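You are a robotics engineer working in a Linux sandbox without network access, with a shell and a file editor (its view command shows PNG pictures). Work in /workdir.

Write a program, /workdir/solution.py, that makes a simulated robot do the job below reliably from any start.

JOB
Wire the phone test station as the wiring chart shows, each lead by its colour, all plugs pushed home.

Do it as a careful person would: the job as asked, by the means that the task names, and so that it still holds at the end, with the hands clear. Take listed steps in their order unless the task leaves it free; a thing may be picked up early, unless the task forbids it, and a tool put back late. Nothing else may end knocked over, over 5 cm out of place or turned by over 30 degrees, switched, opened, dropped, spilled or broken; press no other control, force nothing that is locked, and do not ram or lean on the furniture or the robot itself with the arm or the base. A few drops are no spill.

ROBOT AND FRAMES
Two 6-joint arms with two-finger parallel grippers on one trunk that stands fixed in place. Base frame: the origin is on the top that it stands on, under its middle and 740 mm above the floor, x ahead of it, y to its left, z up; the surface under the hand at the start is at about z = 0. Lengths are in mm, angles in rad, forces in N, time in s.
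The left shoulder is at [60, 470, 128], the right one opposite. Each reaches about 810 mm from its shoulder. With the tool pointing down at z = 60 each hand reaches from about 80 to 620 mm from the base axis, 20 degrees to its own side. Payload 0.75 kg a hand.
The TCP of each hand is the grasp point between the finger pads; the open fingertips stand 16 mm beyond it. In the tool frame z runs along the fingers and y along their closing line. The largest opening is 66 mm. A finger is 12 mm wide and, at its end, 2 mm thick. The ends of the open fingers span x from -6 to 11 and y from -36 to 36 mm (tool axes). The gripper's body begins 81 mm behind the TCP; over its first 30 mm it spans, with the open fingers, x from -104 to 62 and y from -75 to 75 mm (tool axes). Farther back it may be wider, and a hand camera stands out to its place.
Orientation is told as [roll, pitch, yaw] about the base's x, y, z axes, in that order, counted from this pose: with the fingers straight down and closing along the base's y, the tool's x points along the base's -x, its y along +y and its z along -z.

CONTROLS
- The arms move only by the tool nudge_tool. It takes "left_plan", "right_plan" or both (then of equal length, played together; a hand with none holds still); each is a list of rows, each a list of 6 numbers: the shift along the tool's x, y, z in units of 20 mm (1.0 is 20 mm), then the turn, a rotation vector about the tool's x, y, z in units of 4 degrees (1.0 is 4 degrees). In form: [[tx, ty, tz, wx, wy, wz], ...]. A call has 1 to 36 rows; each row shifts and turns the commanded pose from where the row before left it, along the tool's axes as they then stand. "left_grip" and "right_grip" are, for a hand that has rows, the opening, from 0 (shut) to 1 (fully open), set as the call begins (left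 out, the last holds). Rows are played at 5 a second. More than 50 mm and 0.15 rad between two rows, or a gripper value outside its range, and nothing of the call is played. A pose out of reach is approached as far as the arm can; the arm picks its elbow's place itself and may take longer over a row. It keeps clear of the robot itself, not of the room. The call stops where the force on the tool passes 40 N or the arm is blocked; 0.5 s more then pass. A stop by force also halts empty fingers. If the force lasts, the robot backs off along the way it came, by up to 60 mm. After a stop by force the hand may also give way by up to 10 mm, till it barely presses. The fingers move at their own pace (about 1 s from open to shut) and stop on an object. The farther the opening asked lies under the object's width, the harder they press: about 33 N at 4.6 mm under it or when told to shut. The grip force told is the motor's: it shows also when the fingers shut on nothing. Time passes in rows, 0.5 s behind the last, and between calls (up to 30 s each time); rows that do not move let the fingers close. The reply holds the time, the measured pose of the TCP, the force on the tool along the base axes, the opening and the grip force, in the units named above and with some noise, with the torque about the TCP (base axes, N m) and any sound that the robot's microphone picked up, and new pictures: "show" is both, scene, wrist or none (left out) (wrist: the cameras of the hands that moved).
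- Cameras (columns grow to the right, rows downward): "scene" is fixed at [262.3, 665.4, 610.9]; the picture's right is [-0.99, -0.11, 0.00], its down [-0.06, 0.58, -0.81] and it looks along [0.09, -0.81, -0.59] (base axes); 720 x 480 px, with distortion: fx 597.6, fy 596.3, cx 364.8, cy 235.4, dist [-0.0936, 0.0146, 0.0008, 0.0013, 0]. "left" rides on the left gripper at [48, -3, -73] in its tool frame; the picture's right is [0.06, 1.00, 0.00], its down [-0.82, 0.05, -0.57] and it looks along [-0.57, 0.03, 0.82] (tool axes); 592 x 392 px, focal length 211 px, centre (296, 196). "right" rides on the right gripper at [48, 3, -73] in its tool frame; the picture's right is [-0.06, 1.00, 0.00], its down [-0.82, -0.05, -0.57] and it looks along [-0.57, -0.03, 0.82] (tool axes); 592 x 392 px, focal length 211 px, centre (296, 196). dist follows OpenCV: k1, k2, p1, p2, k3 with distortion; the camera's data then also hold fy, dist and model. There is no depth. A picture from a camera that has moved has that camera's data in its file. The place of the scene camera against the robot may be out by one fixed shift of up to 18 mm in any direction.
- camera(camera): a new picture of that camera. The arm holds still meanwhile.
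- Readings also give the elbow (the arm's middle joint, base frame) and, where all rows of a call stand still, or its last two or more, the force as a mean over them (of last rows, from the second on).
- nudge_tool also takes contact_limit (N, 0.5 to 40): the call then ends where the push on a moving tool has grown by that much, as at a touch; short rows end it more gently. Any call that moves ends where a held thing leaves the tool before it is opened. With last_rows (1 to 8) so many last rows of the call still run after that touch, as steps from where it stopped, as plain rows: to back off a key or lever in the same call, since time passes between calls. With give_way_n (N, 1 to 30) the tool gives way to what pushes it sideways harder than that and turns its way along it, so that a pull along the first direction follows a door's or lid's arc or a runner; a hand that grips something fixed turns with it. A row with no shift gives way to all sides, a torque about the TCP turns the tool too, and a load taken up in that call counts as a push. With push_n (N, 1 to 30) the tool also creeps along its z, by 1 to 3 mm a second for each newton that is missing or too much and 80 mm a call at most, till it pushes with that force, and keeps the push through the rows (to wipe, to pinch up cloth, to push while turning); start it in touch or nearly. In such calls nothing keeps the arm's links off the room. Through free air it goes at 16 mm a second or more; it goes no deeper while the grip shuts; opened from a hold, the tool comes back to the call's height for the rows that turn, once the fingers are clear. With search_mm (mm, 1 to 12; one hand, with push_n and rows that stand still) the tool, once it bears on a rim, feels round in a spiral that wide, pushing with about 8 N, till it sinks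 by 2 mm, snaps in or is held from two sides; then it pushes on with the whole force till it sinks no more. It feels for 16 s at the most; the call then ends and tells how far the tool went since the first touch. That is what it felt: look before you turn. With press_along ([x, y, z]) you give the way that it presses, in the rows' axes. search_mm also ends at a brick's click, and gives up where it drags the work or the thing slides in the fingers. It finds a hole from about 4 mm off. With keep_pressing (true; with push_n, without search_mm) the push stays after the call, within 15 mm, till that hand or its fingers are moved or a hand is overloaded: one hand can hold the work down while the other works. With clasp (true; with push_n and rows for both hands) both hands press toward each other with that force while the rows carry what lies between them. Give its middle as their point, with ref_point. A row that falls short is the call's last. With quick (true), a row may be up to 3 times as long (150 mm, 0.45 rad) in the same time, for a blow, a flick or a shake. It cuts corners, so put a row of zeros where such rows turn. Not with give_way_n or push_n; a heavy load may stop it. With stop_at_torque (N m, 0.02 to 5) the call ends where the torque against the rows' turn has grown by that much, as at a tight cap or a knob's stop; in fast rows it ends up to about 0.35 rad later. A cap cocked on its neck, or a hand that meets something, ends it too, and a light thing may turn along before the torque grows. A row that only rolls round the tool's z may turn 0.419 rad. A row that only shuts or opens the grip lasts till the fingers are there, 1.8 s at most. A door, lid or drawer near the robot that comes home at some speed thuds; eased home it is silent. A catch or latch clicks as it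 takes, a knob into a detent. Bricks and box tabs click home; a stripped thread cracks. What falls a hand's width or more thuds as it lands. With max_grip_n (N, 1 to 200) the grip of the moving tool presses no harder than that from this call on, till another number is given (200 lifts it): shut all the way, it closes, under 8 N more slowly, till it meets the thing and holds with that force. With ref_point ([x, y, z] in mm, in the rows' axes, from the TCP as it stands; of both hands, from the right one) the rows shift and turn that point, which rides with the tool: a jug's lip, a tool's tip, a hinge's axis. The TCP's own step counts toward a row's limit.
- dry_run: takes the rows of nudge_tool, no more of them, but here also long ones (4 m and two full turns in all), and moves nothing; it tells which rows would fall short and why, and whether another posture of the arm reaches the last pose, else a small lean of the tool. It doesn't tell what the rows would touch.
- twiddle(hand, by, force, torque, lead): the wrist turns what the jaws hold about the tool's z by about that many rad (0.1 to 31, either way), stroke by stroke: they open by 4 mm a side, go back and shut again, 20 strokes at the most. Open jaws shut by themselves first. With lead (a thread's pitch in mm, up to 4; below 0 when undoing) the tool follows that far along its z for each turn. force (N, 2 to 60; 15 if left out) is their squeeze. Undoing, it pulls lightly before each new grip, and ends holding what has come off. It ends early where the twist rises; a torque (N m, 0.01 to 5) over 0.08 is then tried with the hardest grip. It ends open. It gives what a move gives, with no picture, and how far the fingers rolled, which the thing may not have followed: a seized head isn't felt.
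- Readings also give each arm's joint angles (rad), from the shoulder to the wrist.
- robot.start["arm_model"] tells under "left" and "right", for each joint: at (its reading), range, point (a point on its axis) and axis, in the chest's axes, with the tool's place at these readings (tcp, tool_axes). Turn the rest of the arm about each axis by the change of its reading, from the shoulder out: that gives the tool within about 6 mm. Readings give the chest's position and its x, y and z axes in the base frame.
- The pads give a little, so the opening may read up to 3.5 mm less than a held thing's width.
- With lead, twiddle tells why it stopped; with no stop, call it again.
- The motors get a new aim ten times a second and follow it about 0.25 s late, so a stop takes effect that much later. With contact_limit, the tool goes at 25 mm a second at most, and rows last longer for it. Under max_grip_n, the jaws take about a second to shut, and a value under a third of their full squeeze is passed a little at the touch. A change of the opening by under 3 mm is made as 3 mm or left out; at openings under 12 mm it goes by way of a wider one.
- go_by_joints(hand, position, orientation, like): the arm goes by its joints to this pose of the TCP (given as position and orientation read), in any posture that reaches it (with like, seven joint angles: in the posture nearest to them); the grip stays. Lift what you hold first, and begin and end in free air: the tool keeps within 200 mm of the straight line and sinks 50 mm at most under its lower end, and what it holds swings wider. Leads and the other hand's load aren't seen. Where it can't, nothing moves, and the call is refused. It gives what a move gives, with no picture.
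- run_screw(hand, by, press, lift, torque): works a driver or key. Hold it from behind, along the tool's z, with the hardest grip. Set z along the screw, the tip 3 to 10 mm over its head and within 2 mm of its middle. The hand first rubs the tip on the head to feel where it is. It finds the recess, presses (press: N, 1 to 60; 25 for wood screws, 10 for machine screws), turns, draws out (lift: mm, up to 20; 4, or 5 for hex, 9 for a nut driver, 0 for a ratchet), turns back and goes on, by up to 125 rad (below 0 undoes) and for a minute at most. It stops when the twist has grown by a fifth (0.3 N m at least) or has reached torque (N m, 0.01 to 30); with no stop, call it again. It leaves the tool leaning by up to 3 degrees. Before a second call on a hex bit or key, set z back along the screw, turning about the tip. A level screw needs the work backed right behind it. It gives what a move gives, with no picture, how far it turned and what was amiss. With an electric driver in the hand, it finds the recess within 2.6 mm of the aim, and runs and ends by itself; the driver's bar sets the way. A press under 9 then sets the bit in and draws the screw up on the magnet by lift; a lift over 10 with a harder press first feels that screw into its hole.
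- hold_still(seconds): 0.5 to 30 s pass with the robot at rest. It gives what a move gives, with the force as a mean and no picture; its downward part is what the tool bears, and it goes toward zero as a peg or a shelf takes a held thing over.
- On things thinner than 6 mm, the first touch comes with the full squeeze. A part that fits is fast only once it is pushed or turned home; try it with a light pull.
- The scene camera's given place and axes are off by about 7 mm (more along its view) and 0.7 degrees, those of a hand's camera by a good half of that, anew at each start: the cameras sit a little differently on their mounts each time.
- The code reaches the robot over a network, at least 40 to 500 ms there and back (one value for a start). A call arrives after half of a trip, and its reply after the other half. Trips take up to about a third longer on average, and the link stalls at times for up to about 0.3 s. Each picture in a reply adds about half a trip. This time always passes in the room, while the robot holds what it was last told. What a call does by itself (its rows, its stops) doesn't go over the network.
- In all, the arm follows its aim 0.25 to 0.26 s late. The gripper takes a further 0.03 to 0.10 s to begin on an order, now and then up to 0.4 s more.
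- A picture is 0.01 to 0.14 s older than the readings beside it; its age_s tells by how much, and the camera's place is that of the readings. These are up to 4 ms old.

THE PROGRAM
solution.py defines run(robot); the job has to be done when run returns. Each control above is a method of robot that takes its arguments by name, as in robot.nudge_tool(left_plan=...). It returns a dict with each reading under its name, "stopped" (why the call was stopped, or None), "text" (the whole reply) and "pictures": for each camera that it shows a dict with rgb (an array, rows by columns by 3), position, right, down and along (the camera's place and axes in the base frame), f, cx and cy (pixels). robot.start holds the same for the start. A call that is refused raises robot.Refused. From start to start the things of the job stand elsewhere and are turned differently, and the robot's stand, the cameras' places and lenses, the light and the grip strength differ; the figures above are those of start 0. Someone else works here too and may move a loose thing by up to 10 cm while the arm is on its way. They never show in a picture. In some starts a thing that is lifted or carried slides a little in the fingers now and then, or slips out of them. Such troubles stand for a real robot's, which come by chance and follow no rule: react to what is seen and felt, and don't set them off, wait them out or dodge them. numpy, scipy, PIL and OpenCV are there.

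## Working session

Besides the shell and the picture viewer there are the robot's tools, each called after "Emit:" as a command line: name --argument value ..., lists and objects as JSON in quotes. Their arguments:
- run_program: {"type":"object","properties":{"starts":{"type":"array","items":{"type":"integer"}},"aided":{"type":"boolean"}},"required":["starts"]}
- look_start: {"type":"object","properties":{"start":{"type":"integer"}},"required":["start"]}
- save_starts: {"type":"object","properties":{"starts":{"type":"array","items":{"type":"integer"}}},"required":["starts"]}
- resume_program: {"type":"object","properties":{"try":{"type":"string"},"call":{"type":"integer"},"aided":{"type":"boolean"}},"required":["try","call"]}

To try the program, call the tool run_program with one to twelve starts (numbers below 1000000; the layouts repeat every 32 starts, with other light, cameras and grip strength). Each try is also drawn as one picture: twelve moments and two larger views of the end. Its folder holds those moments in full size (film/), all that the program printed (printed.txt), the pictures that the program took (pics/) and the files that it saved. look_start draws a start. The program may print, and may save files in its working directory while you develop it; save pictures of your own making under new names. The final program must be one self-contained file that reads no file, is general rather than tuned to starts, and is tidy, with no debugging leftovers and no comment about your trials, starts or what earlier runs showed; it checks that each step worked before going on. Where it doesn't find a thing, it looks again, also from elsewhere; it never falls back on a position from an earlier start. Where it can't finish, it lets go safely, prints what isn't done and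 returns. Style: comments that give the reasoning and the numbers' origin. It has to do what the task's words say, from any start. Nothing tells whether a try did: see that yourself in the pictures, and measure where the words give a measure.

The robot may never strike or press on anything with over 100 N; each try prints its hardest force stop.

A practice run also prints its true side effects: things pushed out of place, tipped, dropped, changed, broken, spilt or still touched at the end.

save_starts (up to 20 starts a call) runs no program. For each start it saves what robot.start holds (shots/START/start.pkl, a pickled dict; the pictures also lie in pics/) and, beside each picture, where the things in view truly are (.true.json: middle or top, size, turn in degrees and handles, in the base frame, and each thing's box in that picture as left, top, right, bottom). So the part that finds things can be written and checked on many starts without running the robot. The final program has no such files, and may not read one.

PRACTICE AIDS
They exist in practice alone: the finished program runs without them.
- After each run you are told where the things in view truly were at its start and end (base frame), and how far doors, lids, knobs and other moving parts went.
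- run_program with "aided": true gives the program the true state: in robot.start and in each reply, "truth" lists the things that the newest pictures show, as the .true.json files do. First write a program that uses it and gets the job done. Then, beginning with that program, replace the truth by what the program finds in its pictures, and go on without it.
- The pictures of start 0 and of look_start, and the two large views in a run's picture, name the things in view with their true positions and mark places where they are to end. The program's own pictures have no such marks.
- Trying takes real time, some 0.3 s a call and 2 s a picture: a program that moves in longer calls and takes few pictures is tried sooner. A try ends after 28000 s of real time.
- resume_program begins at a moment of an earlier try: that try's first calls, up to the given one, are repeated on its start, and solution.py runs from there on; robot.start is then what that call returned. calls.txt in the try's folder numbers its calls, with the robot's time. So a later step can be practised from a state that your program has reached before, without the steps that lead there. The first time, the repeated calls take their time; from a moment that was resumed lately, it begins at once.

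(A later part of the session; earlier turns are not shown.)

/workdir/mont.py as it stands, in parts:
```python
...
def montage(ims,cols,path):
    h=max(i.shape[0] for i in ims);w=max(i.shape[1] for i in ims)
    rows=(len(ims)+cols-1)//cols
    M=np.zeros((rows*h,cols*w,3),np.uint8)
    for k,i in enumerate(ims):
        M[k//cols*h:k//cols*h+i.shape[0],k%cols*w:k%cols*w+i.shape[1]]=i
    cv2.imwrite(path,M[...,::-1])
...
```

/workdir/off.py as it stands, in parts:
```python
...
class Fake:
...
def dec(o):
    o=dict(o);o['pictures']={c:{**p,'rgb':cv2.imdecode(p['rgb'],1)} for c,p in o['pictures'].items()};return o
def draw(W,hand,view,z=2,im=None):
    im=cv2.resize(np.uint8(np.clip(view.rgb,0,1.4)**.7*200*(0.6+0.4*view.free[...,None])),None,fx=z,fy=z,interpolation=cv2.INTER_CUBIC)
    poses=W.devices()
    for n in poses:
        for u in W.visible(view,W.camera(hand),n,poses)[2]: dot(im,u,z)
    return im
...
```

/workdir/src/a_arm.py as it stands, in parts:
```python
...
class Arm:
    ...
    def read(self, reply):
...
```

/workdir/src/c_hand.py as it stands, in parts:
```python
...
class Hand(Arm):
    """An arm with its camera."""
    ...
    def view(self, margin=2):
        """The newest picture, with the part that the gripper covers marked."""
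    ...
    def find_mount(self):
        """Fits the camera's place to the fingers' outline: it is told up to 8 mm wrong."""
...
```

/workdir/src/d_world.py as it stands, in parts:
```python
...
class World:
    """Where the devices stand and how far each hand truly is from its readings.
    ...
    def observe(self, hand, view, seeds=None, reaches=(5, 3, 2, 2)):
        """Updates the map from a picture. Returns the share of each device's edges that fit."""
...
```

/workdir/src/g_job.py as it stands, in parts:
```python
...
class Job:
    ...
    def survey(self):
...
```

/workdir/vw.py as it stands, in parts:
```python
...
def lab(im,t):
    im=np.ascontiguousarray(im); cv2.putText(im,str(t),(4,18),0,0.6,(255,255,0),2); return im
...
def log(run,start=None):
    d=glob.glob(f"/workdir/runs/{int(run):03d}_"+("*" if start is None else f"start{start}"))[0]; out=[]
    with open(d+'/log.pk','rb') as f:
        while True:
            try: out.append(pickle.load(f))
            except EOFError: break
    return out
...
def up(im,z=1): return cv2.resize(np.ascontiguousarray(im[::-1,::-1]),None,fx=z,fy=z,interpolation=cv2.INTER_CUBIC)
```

Emit:
run_program --starts '[0,1,3,4,5,6,7,8,9,10,11,13]' --aided true

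```text
start 0: the program ran to its end; ended at 20 s after 10 calls; force stops 0; side effects: none; picture: runs/011_start0/film.png
truly, at the start (base frame, mm): yellow test lead middle [218.0, 50.0, 2.0]; wide yellow plug middle [338.0, 67.0, 5.0], turned -99.0 degrees; narrow yellow plug middle [327.0, -2.0, 4.0], turned -99.0 degrees; black test lead middle [280.0, 153.0, 2.0]; wide black plug middle [391.0, 204.0, 5.0], turned -82.0 degrees; narrow black plug middle [399.0, 134.0, 4.0], turned -82.0 degrees; red test lead middle [145.0, -144.0, 3.0]; wide red plug middle [260.0, -106.0, 5.0], turned -88.0 degrees; narrow red plug middle [261.0, -176.0, 5.0], turned -88.0 degrees; blue test lead middle [291.0, -171.0, 2.0]; wide blue plug middle [375.0, -82.0, 5.0], turned -60.0 degrees; narrow blue plug middle [408.0, -144.0, 4.0], turned -60.0 degrees; wiring chart middle [644.0, -98.0, 162.0], turned -98.0 degrees
truly, at the end (base frame, mm): yellow test lead middle [218.0, 50.0, 2.0]; wide yellow plug middle [338.0, 67.0, 5.0], turned -99.0 degrees; narrow yellow plug middle [327.0, -2.0, 4.0], turned -99.0 degrees; black test lead middle [280.0, 153.0, 2.0]; wide black plug middle [391.0, 204.0, 5.0], turned -82.0 degrees; narrow black plug middle [399.0, 134.0, 4.0], turned -82.0 degrees; red test lead middle [145.0, -144.0, 3.0]; narrow red plug middle [261.0, -176.0, 5.0], turned -88.0 degrees; blue test lead middle [291.0, -171.0, 2.0]; wide blue plug middle [375.0, -82.0, 5.0], turned -60.0 degrees; narrow blue plug middle [408.0, -144.0, 4.0], turned -60.0 degrees; wiring chart middle [644.0, -98.0, 162.0], turned -98.0 degrees

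start 1: the program ran to its end; ended at 22 s after 10 calls; force stops 0; side effects: none; picture: runs/011_start1/film.png
truly, at the start (base frame, mm): yellow test lead middle [123.0, 101.0, 2.0]; wide yellow plug middle [241.0, 129.0, 5.0], turned -93.0 degrees; narrow yellow plug middle [236.0, 60.0, 4.0], turned -93.0 degrees; black test lead middle [149.0, 303.0, 2.0]; wide black plug middle [270.0, 299.0, 5.0], turned -108.0 degrees; narrow black plug middle [247.0, 233.0, 4.0], turned -108.0 degrees; red test lead middle [130.0, -253.0, 2.0]; wide red plug middle [225.0, -178.0, 5.0], turned -69.0 degrees; narrow red plug middle [249.0, -244.0, 4.0], turned -69.0 degrees; blue test lead middle [178.0, -152.0, 2.0]; wide blue plug middle [268.0, -75.0, 5.0], turned -61.0 degrees; narrow blue plug middle [301.0, -138.0, 4.0], turned -61.0 degrees; wiring chart middle [542.0, 12.0, 162.0], turned -95.0 degrees; yellow cloth middle [281.0, 623.0, 25.0], its own corners [[323.0, 511.0, 3.0], [307.0, 619.0, 11.0], [169.0, 698.0, 3.0], [367.0, 687.0, 3.0]], 27% lying open
truly, at the end (base frame, mm): yellow test lead middle [123.0, 101.0, 2.0]; wide yellow plug middle [241.0, 129.0, 5.0], turned -93.0 degrees; narrow yellow plug middle [236.0, 60.0, 4.0], turned -93.0 degrees; black test lead middle [149.0, 303.0, 2.0]; wide black plug middle [270.0, 299.0, 5.0], turned -108.0 degrees; narrow black plug middle [247.0, 233.0, 4.0], turned -108.0 degrees; red test lead middle [130.0, -253.0, 2.0]; wide red plug middle [225.0, -178.0, 5.0], turned -69.0 degrees; narrow red plug middle [249.0, -244.0, 4.0], turned -69.0 degrees; blue test lead middle [178.0, -152.0, 2.0]; wide blue plug middle [268.0, -75.0, 5.0], turned -61.0 degrees; narrow blue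 plug middle [301.0, -138.0, 4.0], turned -61.0 degrees; wiring chart middle [542.0, 12.0, 162.0], turned -95.0 degrees

start 3: the program ran to its end; ended at 17 s after 10 calls; force stops 0; side effects: none; picture: runs/011_start3/film.png
truly, at the start (base frame, mm): yellow test lead middle [97.0, 99.0, 2.0]; wide yellow plug middle [202.0, 161.0, 5.0], turned -76.0 degrees; narrow yellow plug middle [217.0, 92.0, 4.0], turned -76.0 degrees; black test lead middle [159.0, 314.0, 2.0]; wide black plug middle [279.0, 335.0, 5.0], turned -97.0 degrees; narrow black plug middle [269.0, 265.0, 4.0], turned -97.0 degrees; red test lead middle [107.0, -234.0, 2.0]; wide red plug middle [216.0, -181.0, 5.0], turned -81.0 degrees; narrow red plug middle [226.0, -250.0, 4.0], turned -81.0 degrees; blue test lead middle [151.0, -72.0, 2.0]; wide blue plug middle [271.0, -52.0, 5.0], turned -97.0 degrees; narrow blue plug middle [261.0, -121.0, 4.0], turned -97.0 degrees; wiring chart middle [533.0, 94.0, 162.0], turned -91.0 degrees
truly, at the end (base frame, mm): yellow test lead middle [97.0, 99.0, 2.0]; wide yellow plug middle [202.0, 161.0, 5.0], turned -76.0 degrees; narrow yellow plug middle [217.0, 92.0, 4.0], turned -76.0 degrees; black test lead middle [159.0, 314.0, 2.0]; wide black plug middle [279.0, 335.0, 5.0], turned -97.0 degrees; narrow black plug middle [269.0, 265.0, 4.0], turned -97.0 degrees; red test lead middle [107.0, -234.0, 2.0]; wide red plug middle [216.0, -181.0, 5.0], turned -81.0 degrees; narrow red plug middle [226.0, -250.0, 4.0], turned -81.0 degrees; blue test lead middle [151.0, -72.0, 2.0]; wide blue plug middle [271.0, -52.0, 5.0], turned -97.0 degrees; narrow blue plug middle [261.0, -121.0, 4.0], turned -97.0 degrees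; yellow cloth middle [282.0, 623.0, 25.0], its own corners [[323.0, 511.0, 3.0], [307.0, 619.0, 11.0], [169.0, 698.0, 3.0], [367.0, 687.0, 3.0]], 27% lying open; wiring chart middle [533.0, 94.0, 162.0], turned -91.0 degrees

start 4: the program ran to its end; ended at 18 s after 10 calls; force stops 0; side effects: none; picture: runs/011_start4/film.png
truly, at the start (base frame, mm): yellow test lead middle [147.0, 99.0, 2.0]; wide yellow plug middle [266.0, 124.0, 5.0], turned -95.0 degrees; narrow yellow plug middle [258.0, 55.0, 4.0], turned -95.0 degrees; black test lead middle [173.0, 273.0, 2.0]; wide black plug middle [287.0, 316.0, 5.0], turned -86.0 degrees; narrow black plug middle [290.0, 246.0, 4.0], turned -86.0 degrees; red test lead middle [168.0, -203.0, 2.0]; wide red plug middle [285.0, -171.0, 5.0], turned -92.0 degrees; narrow red plug middle [282.0, -241.0, 4.0], turned -92.0 degrees; blue test lead middle [78.0, 83.0, 3.0]; wide blue plug middle [199.0, 82.0, 5.0], turned -108.0 degrees; narrow blue plug middle [177.0, 14.0, 4.0], turned -105.0 degrees; wiring chart middle [575.0, 80.0, 162.0], turned -92.0 degrees
truly, at the end (base frame, mm): yellow test lead middle [147.0, 99.0, 2.0]; wide yellow plug middle [266.0, 124.0, 5.0], turned -95.0 degrees; narrow yellow plug middle [258.0, 55.0, 4.0], turned -95.0 degrees; black test lead middle [173.0, 273.0, 2.0]; wide black plug middle [287.0, 316.0, 5.0], turned -86.0 degrees; narrow black plug middle [290.0, 246.0, 4.0], turned -86.0 degrees; red test lead middle [168.0, -203.0, 2.0]; wide red plug middle [285.0, -171.0, 5.0], turned -92.0 degrees; narrow red plug middle [282.0, -241.0, 4.0], turned -92.0 degrees; blue test lead middle [78.0, 83.0, 3.0]; wide blue plug middle [199.0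, 82.0, 5.0], turned -108.0 degrees; narrow blue plug middle [177.0, 14.0, 4.0], turned -105.0 degrees; yellow cloth middle [281.0, 623.0, 25.0], its own corners [[323.0, 511.0, 3.0], [307.0, 619.0, 11.0], [169.0, 698.0, 3.0], [367.0, 687.0, 3.0]], 27% lying open; wiring chart middle [575.0, 80.0, 162.0], turned -92.0 degrees

start 5: the program ran to its end; ended at 22 s after 10 calls; force stops 0; side effects: none; picture: runs/011_start5/film.png
truly, at the start (base frame, mm): yellow test lead middle [204.0, 137.0, 4.0]; wide yellow plug middle [323.0, 136.0, 5.0], turned -110.0 degrees; narrow yellow plug middle [305.0, 67.0, 4.0], turned -108.0 degrees; black test lead middle [286.0, 201.0, 2.0]; wide black plug middle [369.0, 292.0, 5.0], turned -59.0 degrees; narrow black plug middle [401.0, 230.0, 4.0], turned -59.0 degrees; red test lead middle [156.0, -154.0, 2.0]; wide red plug middle [272.0, -118.0, 5.0], turned -90.0 degrees; narrow red plug middle [271.0, -188.0, 4.0], turned -90.0 degrees; blue test lead middle [170.0, 3.0, 2.0]; wide blue plug middle [291.0, 3.0, 5.0], turned -107.0 degrees; narrow blue plug middle [270.0, -64.0, 4.0], turned -107.0 degrees; wiring chart middle [646.0, -65.0, 162.0], turned -94.0 degrees
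truly, at the end (base frame, mm): yellow test lead middle [204.0, 137.0, 4.0]; wide yellow plug middle [323.0, 136.0, 5.0], turned -110.0 degrees; narrow yellow plug middle [305.0, 67.0, 4.0], turned -108.0 degrees; black test lead middle [286.0, 201.0, 2.0]; wide black plug middle [369.0, 292.0, 5.0], turned -59.0 degrees; narrow black plug middle [401.0, 230.0, 4.0], turned -59.0 degrees; red test lead middle [156.0, -154.0, 2.0]; wide red plug middle [272.0, -118.0, 5.0], turned -90.0 degrees; narrow red plug middle [271.0, -188.0, 4.0], turned -90.0 degrees; blue test lead middle [170.0, 3.0, 2.0]; wide blue plug middle [291.0, 3.0, 5.0], turned -107.0 degrees; narrow blue plug middle [270.0, -64.0, 4.0], turned -107.0 degrees; yellow cloth middle [381.0, 623.0, 25.0], its own corners [[423.0, 511.0, 3.0], [407.0, 619.0, 11.0], [269.0, 698.0, 3.0], [467.0, 687.0, 3.0]], 27% lying open; wiring chart middle [646.0, -65.0, 162.0], turned -94.0 degrees

start 6: the program ran to its end; ended at 17 s after 10 calls; force stops 0; side effects: none; picture: runs/011_start6/film.png
truly, at the start (base frame, mm): yellow test lead middle [172.0, 192.0, 2.0]; wide yellow plug middle [294.0, 184.0, 5.0], turned -110.0 degrees; narrow yellow plug middle [268.0, 119.0, 4.0], turned -110.0 degrees; black test lead middle [159.0, 291.0, 2.0]; wide black plug middle [280.0, 294.0, 5.0], turned -105.0 degrees; narrow black plug middle [261.0, 227.0, 4.0], turned -105.0 degrees; red test lead middle [199.0, -122.0, 2.0]; wide red plug middle [320.0, -111.0, 5.0], turned -101.0 degrees; narrow red plug middle [305.0, -179.0, 4.0], turned -101.0 degrees; blue test lead middle [255.0, 22.0, 2.0]; wide blue plug middle [376.0, 24.0, 5.0], turned -106.0 degrees; narrow blue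 plug middle [355.0, -43.0, 4.0], turned -106.0 degrees; wiring chart middle [611.0, 11.0, 162.0], turned -93.0 degrees; yellow cloth middle [332.0, 673.0, 25.0], its own corners [[373.0, 561.0, 3.0], [357.0, 669.0, 11.0], [219.0, 748.0, 3.0], [417.0, 737.0, 3.0]], 27% lying open
truly, at the end (base frame, mm): yellow test lead middle [172.0, 192.0, 2.0]; wide yellow plug middle [294.0, 184.0, 5.0], turned -110.0 degrees; narrow yellow plug middle [268.0, 119.0, 4.0], turned -110.0 degrees; black test lead middle [159.0, 291.0, 2.0]; wide black plug middle [280.0, 294.0, 5.0], turned -105.0 degrees; narrow black plug middle [261.0, 227.0, 4.0], turned -105.0 degrees; red test lead middle [199.0, -122.0, 2.0]; wide red plug middle [320.0, -111.0, 5.0], turned -101.0 degrees; blue test lead middle [255.0, 22.0, 2.0]; wide blue plug middle [376.0, 24.0, 5.0], turned -106.0 degrees; narrow blue plug middle [355.0, -43.0, 4.0], turned -106.0 degrees; wiring chart middle [611.0, 11.0, 162.0], turned -93.0 degrees

start 7: the program ran to its end; ended at 18 s after 10 calls; force stops 0; side effects: none; picture: runs/011_start7/film.png
truly, at the start (base frame, mm): yellow test lead middle [180.0, 164.0, 2.0]; wide yellow plug middle [298.0, 135.0, 5.0], turned -120.0 degrees; narrow yellow plug middle [262.0, 76.0, 4.0], turned -120.0 degrees; black test lead middle [162.0, 299.0, 2.0]; wide black plug middle [283.0, 299.0, 5.0], turned -107.0 degrees; narrow black plug middle [262.0, 232.0, 4.0], turned -107.0 degrees; red test lead middle [46.0, -215.0, 2.0]; wide red plug middle [137.0, -135.0, 5.0], turned -66.0 degrees; narrow red plug middle [165.0, -200.0, 4.0], turned -66.0 degrees; blue test lead middle [165.0, -74.0, 2.0]; wide blue plug middle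 [281.0, -39.0, 5.0], turned -90.0 degrees; narrow blue plug middle [280.0, -109.0, 4.0], turned -90.0 degrees; wiring chart middle [576.0, 58.0, 162.0], turned -91.0 degrees; yellow cloth middle [282.0, 623.0, 25.0], its own corners [[323.0, 511.0, 3.0], [307.0, 619.0, 11.0], [169.0, 698.0, 3.0], [367.0, 687.0, 3.0]], 27% lying open
truly, at the end (base frame, mm): yellow test lead middle [180.0, 164.0, 2.0]; wide yellow plug middle [298.0, 135.0, 5.0], turned -120.0 degrees; narrow yellow plug middle [262.0, 76.0, 4.0], turned -120.0 degrees; black test lead middle [162.0, 299.0, 2.0]; wide black plug middle [283.0, 299.0, 5.0], turned -107.0 degrees; narrow black plug middle [262.0, 232.0, 4.0], turned -107.0 degrees; red test lead middle [46.0, -215.0, 2.0]; wide red plug middle [137.0, -135.0, 5.0], turned -66.0 degrees; narrow red plug middle [165.0, -200.0, 4.0], turned -66.0 degrees; blue test lead middle [165.0, -74.0, 2.0]; wide blue plug middle [281.0, -39.0, 5.0], turned -90.0 degrees; narrow blue plug middle [280.0, -109.0, 4.0], turned -90.0 degrees; yellow cloth middle [282.0, 623.0, 25.0], its own corners [[323.0, 511.0, 3.0], [307.0, 619.0, 11.0], [169.0, 698.0, 3.0], [367.0, 687.0, 3.0]], 27% lying open; wiring chart middle [576.0, 58.0, 162.0], turned -91.0 degrees

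start 8: the program ran to its end; ended at 21 s after 10 calls; force stops 0; side effects: none; picture: runs/011_start8/film.png
truly, at the start (base frame, mm): yellow test lead middle [216.0, 73.0, 2.0]; wide yellow plug middle [318.0, 139.0, 5.0], turned -74.0 degrees; narrow yellow plug middle [336.0, 71.0, 4.0], turned -74.0 degrees; black test lead middle [212.0, 303.0, 2.0]; wide black plug middle [332.0, 283.0, 5.0], turned -116.0 degrees; narrow black plug middle [301.0, 221.0, 4.0], turned -116.0 degrees; red test lead middle [84.0, -99.0, 4.0]; wide red plug middle [208.0, -78.0, 5.0], turned -98.0 degrees; narrow red plug middle [189.0, -151.0, 5.0], turned -97.0 degrees; blue test lead middle [183.0, -89.0, 2.0]; wide blue plug middle [257.0, 9.0, 5.0], turned -53.0 degrees; narrow blue plug middle [295.0, -50.0, 4.0], turned -53.0 degrees; wiring chart middle [591.0, 62.0, 162.0], turned -90.0 degrees
truly, at the end (base frame, mm): yellow test lead middle [216.0, 73.0, 2.0]; wide yellow plug middle [318.0, 139.0, 5.0], turned -74.0 degrees; narrow yellow plug middle [336.0, 71.0, 4.0], turned -74.0 degrees; black test lead middle [212.0, 303.0, 2.0]; wide black plug middle [332.0, 283.0, 5.0], turned -116.0 degrees; narrow black plug middle [301.0, 221.0, 4.0], turned -116.0 degrees; red test lead middle [84.0, -99.0, 4.0]; wide red plug middle [208.0, -78.0, 5.0], turned -98.0 degrees; narrow red plug middle [189.0, -151.0, 5.0], turned -97.0 degrees; blue test lead middle [183.0, -89.0, 2.0]; wide blue plug middle [257.0, 9.0, 5.0], turned -53.0 degrees; narrow blue plug middle [295.0, -50.0, 4.0], turned -53.0 degrees; wiring chart middle [591.0, 62.0, 162.0], turned -90.0 degrees

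start 9: the program ran to its end; ended at 22 s after 10 calls; force stops 0; side effects: none; picture: runs/011_start9/film.png
truly, at the start (base frame, mm): yellow test lead middle [127.0, 196.0, 2.0]; wide yellow plug middle [247.0, 178.0, 5.0], turned -115.0 degrees; narrow yellow plug middle [216.0, 116.0, 4.0], turned -115.0 degrees; black test lead middle [144.0, 282.0, 2.0]; wide black plug middle [263.0, 306.0, 5.0], turned -95.0 degrees; narrow black plug middle [255.0, 237.0, 4.0], turned -95.0 degrees; red test lead middle [182.0, -106.0, 2.0]; wide red plug middle [299.0, -75.0, 5.0], turned -92.0 degrees; narrow red plug middle [296.0, -144.0, 4.0], turned -92.0 degrees; blue test lead middle [182.0, 72.0, 2.0]; wide blue plug middle [303.0, 98.0, 5.0], turned -97.0 degrees; narrow blue plug middle [293.0, 29.0, 4.0], turned -97.0 degrees; yellow cloth middle [282.0, 673.0, 25.0], its own corners [[323.0, 561.0, 3.0], [307.0, 669.0, 11.0], [169.0, 748.0, 3.0], [367.0, 737.0, 3.0]], 27% lying open; wiring chart middle [550.0, 128.0, 162.0], turned -88.0 degrees
truly, at the end (base frame, mm): yellow test lead middle [127.0, 196.0, 2.0]; wide yellow plug middle [247.0, 178.0, 5.0], turned -115.0 degrees; narrow yellow plug middle [216.0, 116.0, 4.0], turned -115.0 degrees; black test lead middle [144.0, 282.0, 2.0]; wide black plug middle [263.0, 306.0, 5.0], turned -95.0 degrees; narrow black plug middle [255.0, 237.0, 4.0], turned -95.0 degrees; red test lead middle [182.0, -106.0, 2.0]; wide red plug middle [299.0, -75.0, 5.0], turned -92.0 degrees; narrow red plug middle [296.0, -144.0, 4.0], turned -92.0 degrees; blue test lead middle [182.0, 72.0, 2.0]; wide blue plug middle [303.0, 98.0, 5.0], turned -97.0 degrees; narrow blue plug middle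 [293.0, 29.0, 4.0], turned -97.0 degrees; wiring chart middle [550.0, 128.0, 162.0], turned -88.0 degrees

start 10: the program ran to its end; ended at 18 s after 10 calls; force stops 0; side effects: none; picture: runs/011_start10/film.png
truly, at the start (base frame, mm): yellow test lead middle [197.0, -11.0, 3.0]; wide yellow plug middle [309.0, 38.0, 5.0], turned -84.0 degrees; narrow yellow plug middle [316.0, -32.0, 4.0], turned -84.0 degrees; black test lead middle [209.0, 206.0, 2.0]; wide black plug middle [327.0, 179.0, 5.0], turned -120.0 degrees; narrow black plug middle [292.0, 119.0, 4.0], turned -120.0 degrees; red test lead middle [186.0, -163.0, 2.0]; wide red plug middle [304.0, -193.0, 5.0], turned -121.0 degrees; narrow red plug middle [266.0, -253.0, 4.0], turned -121.0 degrees; blue test lead middle [137.0, -39.0, 2.0]; wide blue plug middle [257.0, -19.0, 5.0], turned -98.0 degrees; narrow blue plug middle [246.0, -89.0, 4.0], turned -98.0 degrees; wiring chart middle [625.0, 16.0, 162.0], turned -93.0 degrees
truly, at the end (base frame, mm): yellow test lead middle [197.0, -11.0, 3.0]; wide yellow plug middle [309.0, 38.0, 5.0], turned -84.0 degrees; narrow yellow plug middle [316.0, -32.0, 4.0], turned -84.0 degrees; black test lead middle [209.0, 206.0, 2.0]; wide black plug middle [327.0, 179.0, 5.0], turned -120.0 degrees; narrow black plug middle [292.0, 119.0, 4.0], turned -120.0 degrees; red test lead middle [186.0, -163.0, 2.0]; wide red plug middle [304.0, -193.0, 5.0], turned -121.0 degrees; narrow red plug middle [266.0, -253.0, 4.0], turned -121.0 degrees; blue test lead middle [137.0, -39.0, 2.0]; wide blue plug middle [257.0, -19.0, 5.0], turned -98.0 degrees; narrow blue plug middle [246.0, -89.0, 4.0], turned -98.0 degrees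; wiring chart middle [625.0, 16.0, 162.0], turned -93.0 degrees

start 11: the program ran to its end; ended at 21 s after 10 calls; force stops 0; side effects: none; picture: runs/011_start11/film.png
truly, at the start (base frame, mm): yellow test lead middle [181.0, 160.0, 2.0]; wide yellow plug middle [297.0, 125.0, 5.0], turned -123.0 degrees; narrow yellow plug middle [258.0, 67.0, 4.0], turned -124.0 degrees; black test lead middle [135.0, 269.0, 2.0]; wide black plug middle [254.0, 295.0, 5.0], turned -94.0 degrees; narrow black plug middle [247.0, 225.0, 4.0], turned -94.0 degrees; red test lead middle [118.0, -177.0, 3.0]; wide red plug middle [236.0, -167.0, 5.0], turned -99.0 degrees; narrow red plug middle [229.0, -229.0, 4.0], turned -102.0 degrees; blue test lead middle [127.0, -91.0, 4.0]; wide blue plug middle [224.0, -19.0, 5.0], turned -69.0 degrees; narrow blue plug middle [248.0, -84.0, 4.0], turned -71.0 degrees; wiring chart middle [534.0, 56.0, 162.0], turned -90.0 degrees
truly, at the end (base frame, mm): yellow test lead middle [181.0, 160.0, 2.0]; wide yellow plug middle [297.0, 125.0, 5.0], turned -123.0 degrees; narrow yellow plug middle [258.0, 67.0, 4.0], turned -124.0 degrees; black test lead middle [135.0, 269.0, 2.0]; wide black plug middle [254.0, 295.0, 5.0], turned -94.0 degrees; narrow black plug middle [247.0, 225.0, 4.0], turned -94.0 degrees; red test lead middle [118.0, -177.0, 3.0]; wide red plug middle [236.0, -167.0, 5.0], turned -99.0 degrees; narrow red plug middle [229.0, -229.0, 4.0], turned -102.0 degrees; blue test lead middle [127.0, -91.0, 4.0]; wide blue plug middle [224.0, -19.0, 5.0], turned -69.0 degrees; narrow blue plug middle [248.0, -84.0, 4.0], turned -71.0 degrees; yellow cloth middle [282.0, 623.0, 25.0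], its own corners [[323.0, 511.0, 3.0], [307.0, 619.0, 11.0], [169.0, 698.0, 3.0], [367.0, 687.0, 3.0]], 27% lying open; wiring chart middle [534.0, 56.0, 162.0], turned -90.0 degrees

start 13: the program ran to its end; ended at 17 s after 10 calls; force stops 0; side effects: none; picture: runs/011_start13/film.png
truly, at the start (base frame, mm): yellow test lead middle [147.0, 3.0, 2.0]; wide yellow plug middle [236.0, 86.0, 5.0], turned -64.0 degrees; narrow yellow plug middle [266.0, 23.0, 4.0], turned -64.0 degrees; black test lead middle [143.0, 205.0, 2.0]; wide black plug middle [245.0, 271.0, 5.0], turned -74.0 degrees; narrow black plug middle [263.0, 203.0, 4.0], turned -74.0 degrees; red test lead middle [183.0, -148.0, 3.0]; wide red plug middle [301.0, -187.0, 5.0], turned -121.0 degrees; narrow red plug middle [256.0, -238.0, 4.0], turned -125.0 degrees; blue test lead middle [185.0, -85.0, 3.0]; wide blue plug middle [308.0, -65.0, 5.0], turned -97.0 degrees; narrow blue plug middle [293.0, -128.0, 4.0], turned -95.0 degrees; wiring chart middle [550.0, 73.0, 162.0], turned -92.0 degrees; yellow cloth middle [282.0, 623.0, 25.0], its own corners [[323.0, 511.0, 3.0], [307.0, 619.0, 11.0], [169.0, 698.0, 3.0], [367.0, 687.0, 3.0]], 27% lying open
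truly, at the end (base frame, mm): yellow test lead middle [147.0, 3.0, 2.0]; wide yellow plug middle [236.0, 86.0, 5.0], turned -64.0 degrees; narrow yellow plug middle [266.0, 23.0, 4.0], turned -64.0 degrees; black test lead middle [143.0, 205.0, 2.0]; wide black plug middle [245.0, 271.0, 5.0], turned -74.0 degrees; narrow black plug middle [263.0, 203.0, 4.0], turned -74.0 degrees; red test lead middle [183.0, -148.0, 3.0]; wide red plug middle [301.0, -187.0, 5.0], turned -121.0 degrees; blue test lead middle [185.0, -85.0, 3.0]; wide blue plug middle [308.0, -65.0, 5.0], turned -97.0 degrees; yellow cloth middle [282.0, 623.0, 25.0], its own corners [[323.0, 511.0, 3.0], [307.0, 619.0, 11.0], [169.0, 698.0, 3.0], [367.0, 687.0, 3.0]], 27% lying open; wiring chart middle [550.0, 73.0, 162.0], turned -92.0 degrees
```

```bash
cd /workdir && cat > t2.py <<'E'
from off import *
ims=[]
for st in [0,1,3,4,5,6,7,8,9,10,11,13]:
  L=log(11,st);r=Fake(dec(L[0][2]));Hs=[Hand(r,h) for h in ['left','right']];W=World(Hs);o=f'{st}'
  for H,i0 in zip(Hs,[1,7]):
    H.read(dec(L[i0][2]));m=H.find_mount()
    H.read(dec(L[i0+3][2]));v=H.view();sh=W.survey(H,v);a=np.sum(list(sh.values()),0)
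    ims.append(lab(up(draw(W,H,v,1)[:200]),f'{st} {a}'))
    o+=f' | m{m:.2f} {a[0]/a[1]:.2f}/{a[1]}'
    H.read(dec(L[i0+2][2]));v=H.view();sh=W.observe(H,v);a=np.sum(list(sh.values()),0);o+=f' {a[0]/a[1]:.2f}/{a[1]}'
  s=W.state;print(o,s[6:8].round(),np.degrees(s[8]).round(1),np.degrees(s[18:24]).round(1),np.degrees(s[30:36]).round(1))
montage(ims,3,'view/a.png')
E
time python3 t2.py
```

```text
0 | m0.98 0.90/497 0.86/318 | m1.00 0.87/462 0.86/298 [442.   0.] -0.3 [ 0.3 -0.4  0.  -0.8 -1.2  1.2] [-0.4 -0.2  0.1  1.7 -0.1 -1.3]
1 | m0.77 0.91/440 0.87/315 | m0.88 0.85/423 0.88/310 [338.  49.] 0.1 [-0.8 -0.2 -0.1  1.7  1.1  1.8] [ 0.1  0.1  0.1 -0.4  0.9 -5.1]
3 | m0.95 0.86/440 0.86/308 | m0.96 0.87/379 0.94/328 [339.  49.] 0.5 [-0.5  0.4 -0.4  0.7  1.8 -0.3] [ 1.3  0.2 -0.3 -4.  -0.3 -2.5]
4 | m0.96 0.88/465 0.87/338 | m0.96 0.89/424 0.94/285 [338.  52.] 0.3 [-0.5 -0.2 -0.   1.6  1.3  0.1] [-0.2 -0.2  0.3  1.1 -0.5 -2.6]
5 | m0.91 0.92/482 0.89/326 | m0.89 0.89/447 0.95/261 [443.  49.] -0.4 [ 0.6 -0.2 -0.4 -0.  -1.  -0.7] [-0.7  0.  -0.4  0.1  1.7  2.1]
6 | m1.00 0.87/489 0.93/367 | m1.00 0.88/421 0.92/252 [390.  97.] 0.2 [-0.2  0.2 -0.1  1.   0.3 -1.1] [ 0.7  0.2  0.  -3.2  0.8 -2.9]
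7 | m0.88 0.86/468 0.84/334 | m0.89 0.87/434 0.94/320 [340.  51.] 0.2 [-0.6 -0.7 -0.1  2.3  0.6  0.6] [-0.9 -0.2  0.1  2.7 -0.   2. ]
8 | m0.95 0.90/483 0.96/360 | m0.91 0.91/423 0.90/324 [386.  95.] 0.3 [-0.7 -0.  -0.2  2.9  1.4  0.8] [ 1.2  0.  -0.1 -4.1  1.3 -2.9]
9 | m0.96 0.87/468 0.87/386 | m1.00 0.89/407 0.93/277 [341. 102.] 1.1 [ 0.2  0.2 -0.2 -1.6  0.6  0.9] [ 0.4  0.3 -0.3 -1.8 -0.8 -5.7]
10 | m0.98 0.86/469 0.86/290 | m0.96 0.89/488 0.86/368 [395.   6.] 1.1 [-0.1  0.  -0.3 -2.1  1.2  0.5] [ 0.7  0.1 -0.3 -0.9 -2.7  1.1]
11 | m0.98 0.85/452 0.86/334 | m0.93 0.86/461 0.90/335 [343.  53.] 0.2 [-0.9 -0.4 -0.1  1.1  0.8  2.7] [-0.  -0.3  0.1  1.2 -1.7 -1. ]
13 | m0.86 0.84/449 0.58/332 | m0.91 0.83/423 0.88/321 [337.  53.] 1.7 [-0.  -0.1 -0.2 -0.1  2.7 -3. ] [ 0.4  0.2 -0.3 -1.2  0.2 -3.3]
real	0m16.172s
user	0m15.543s
sys	0m0.408s
```

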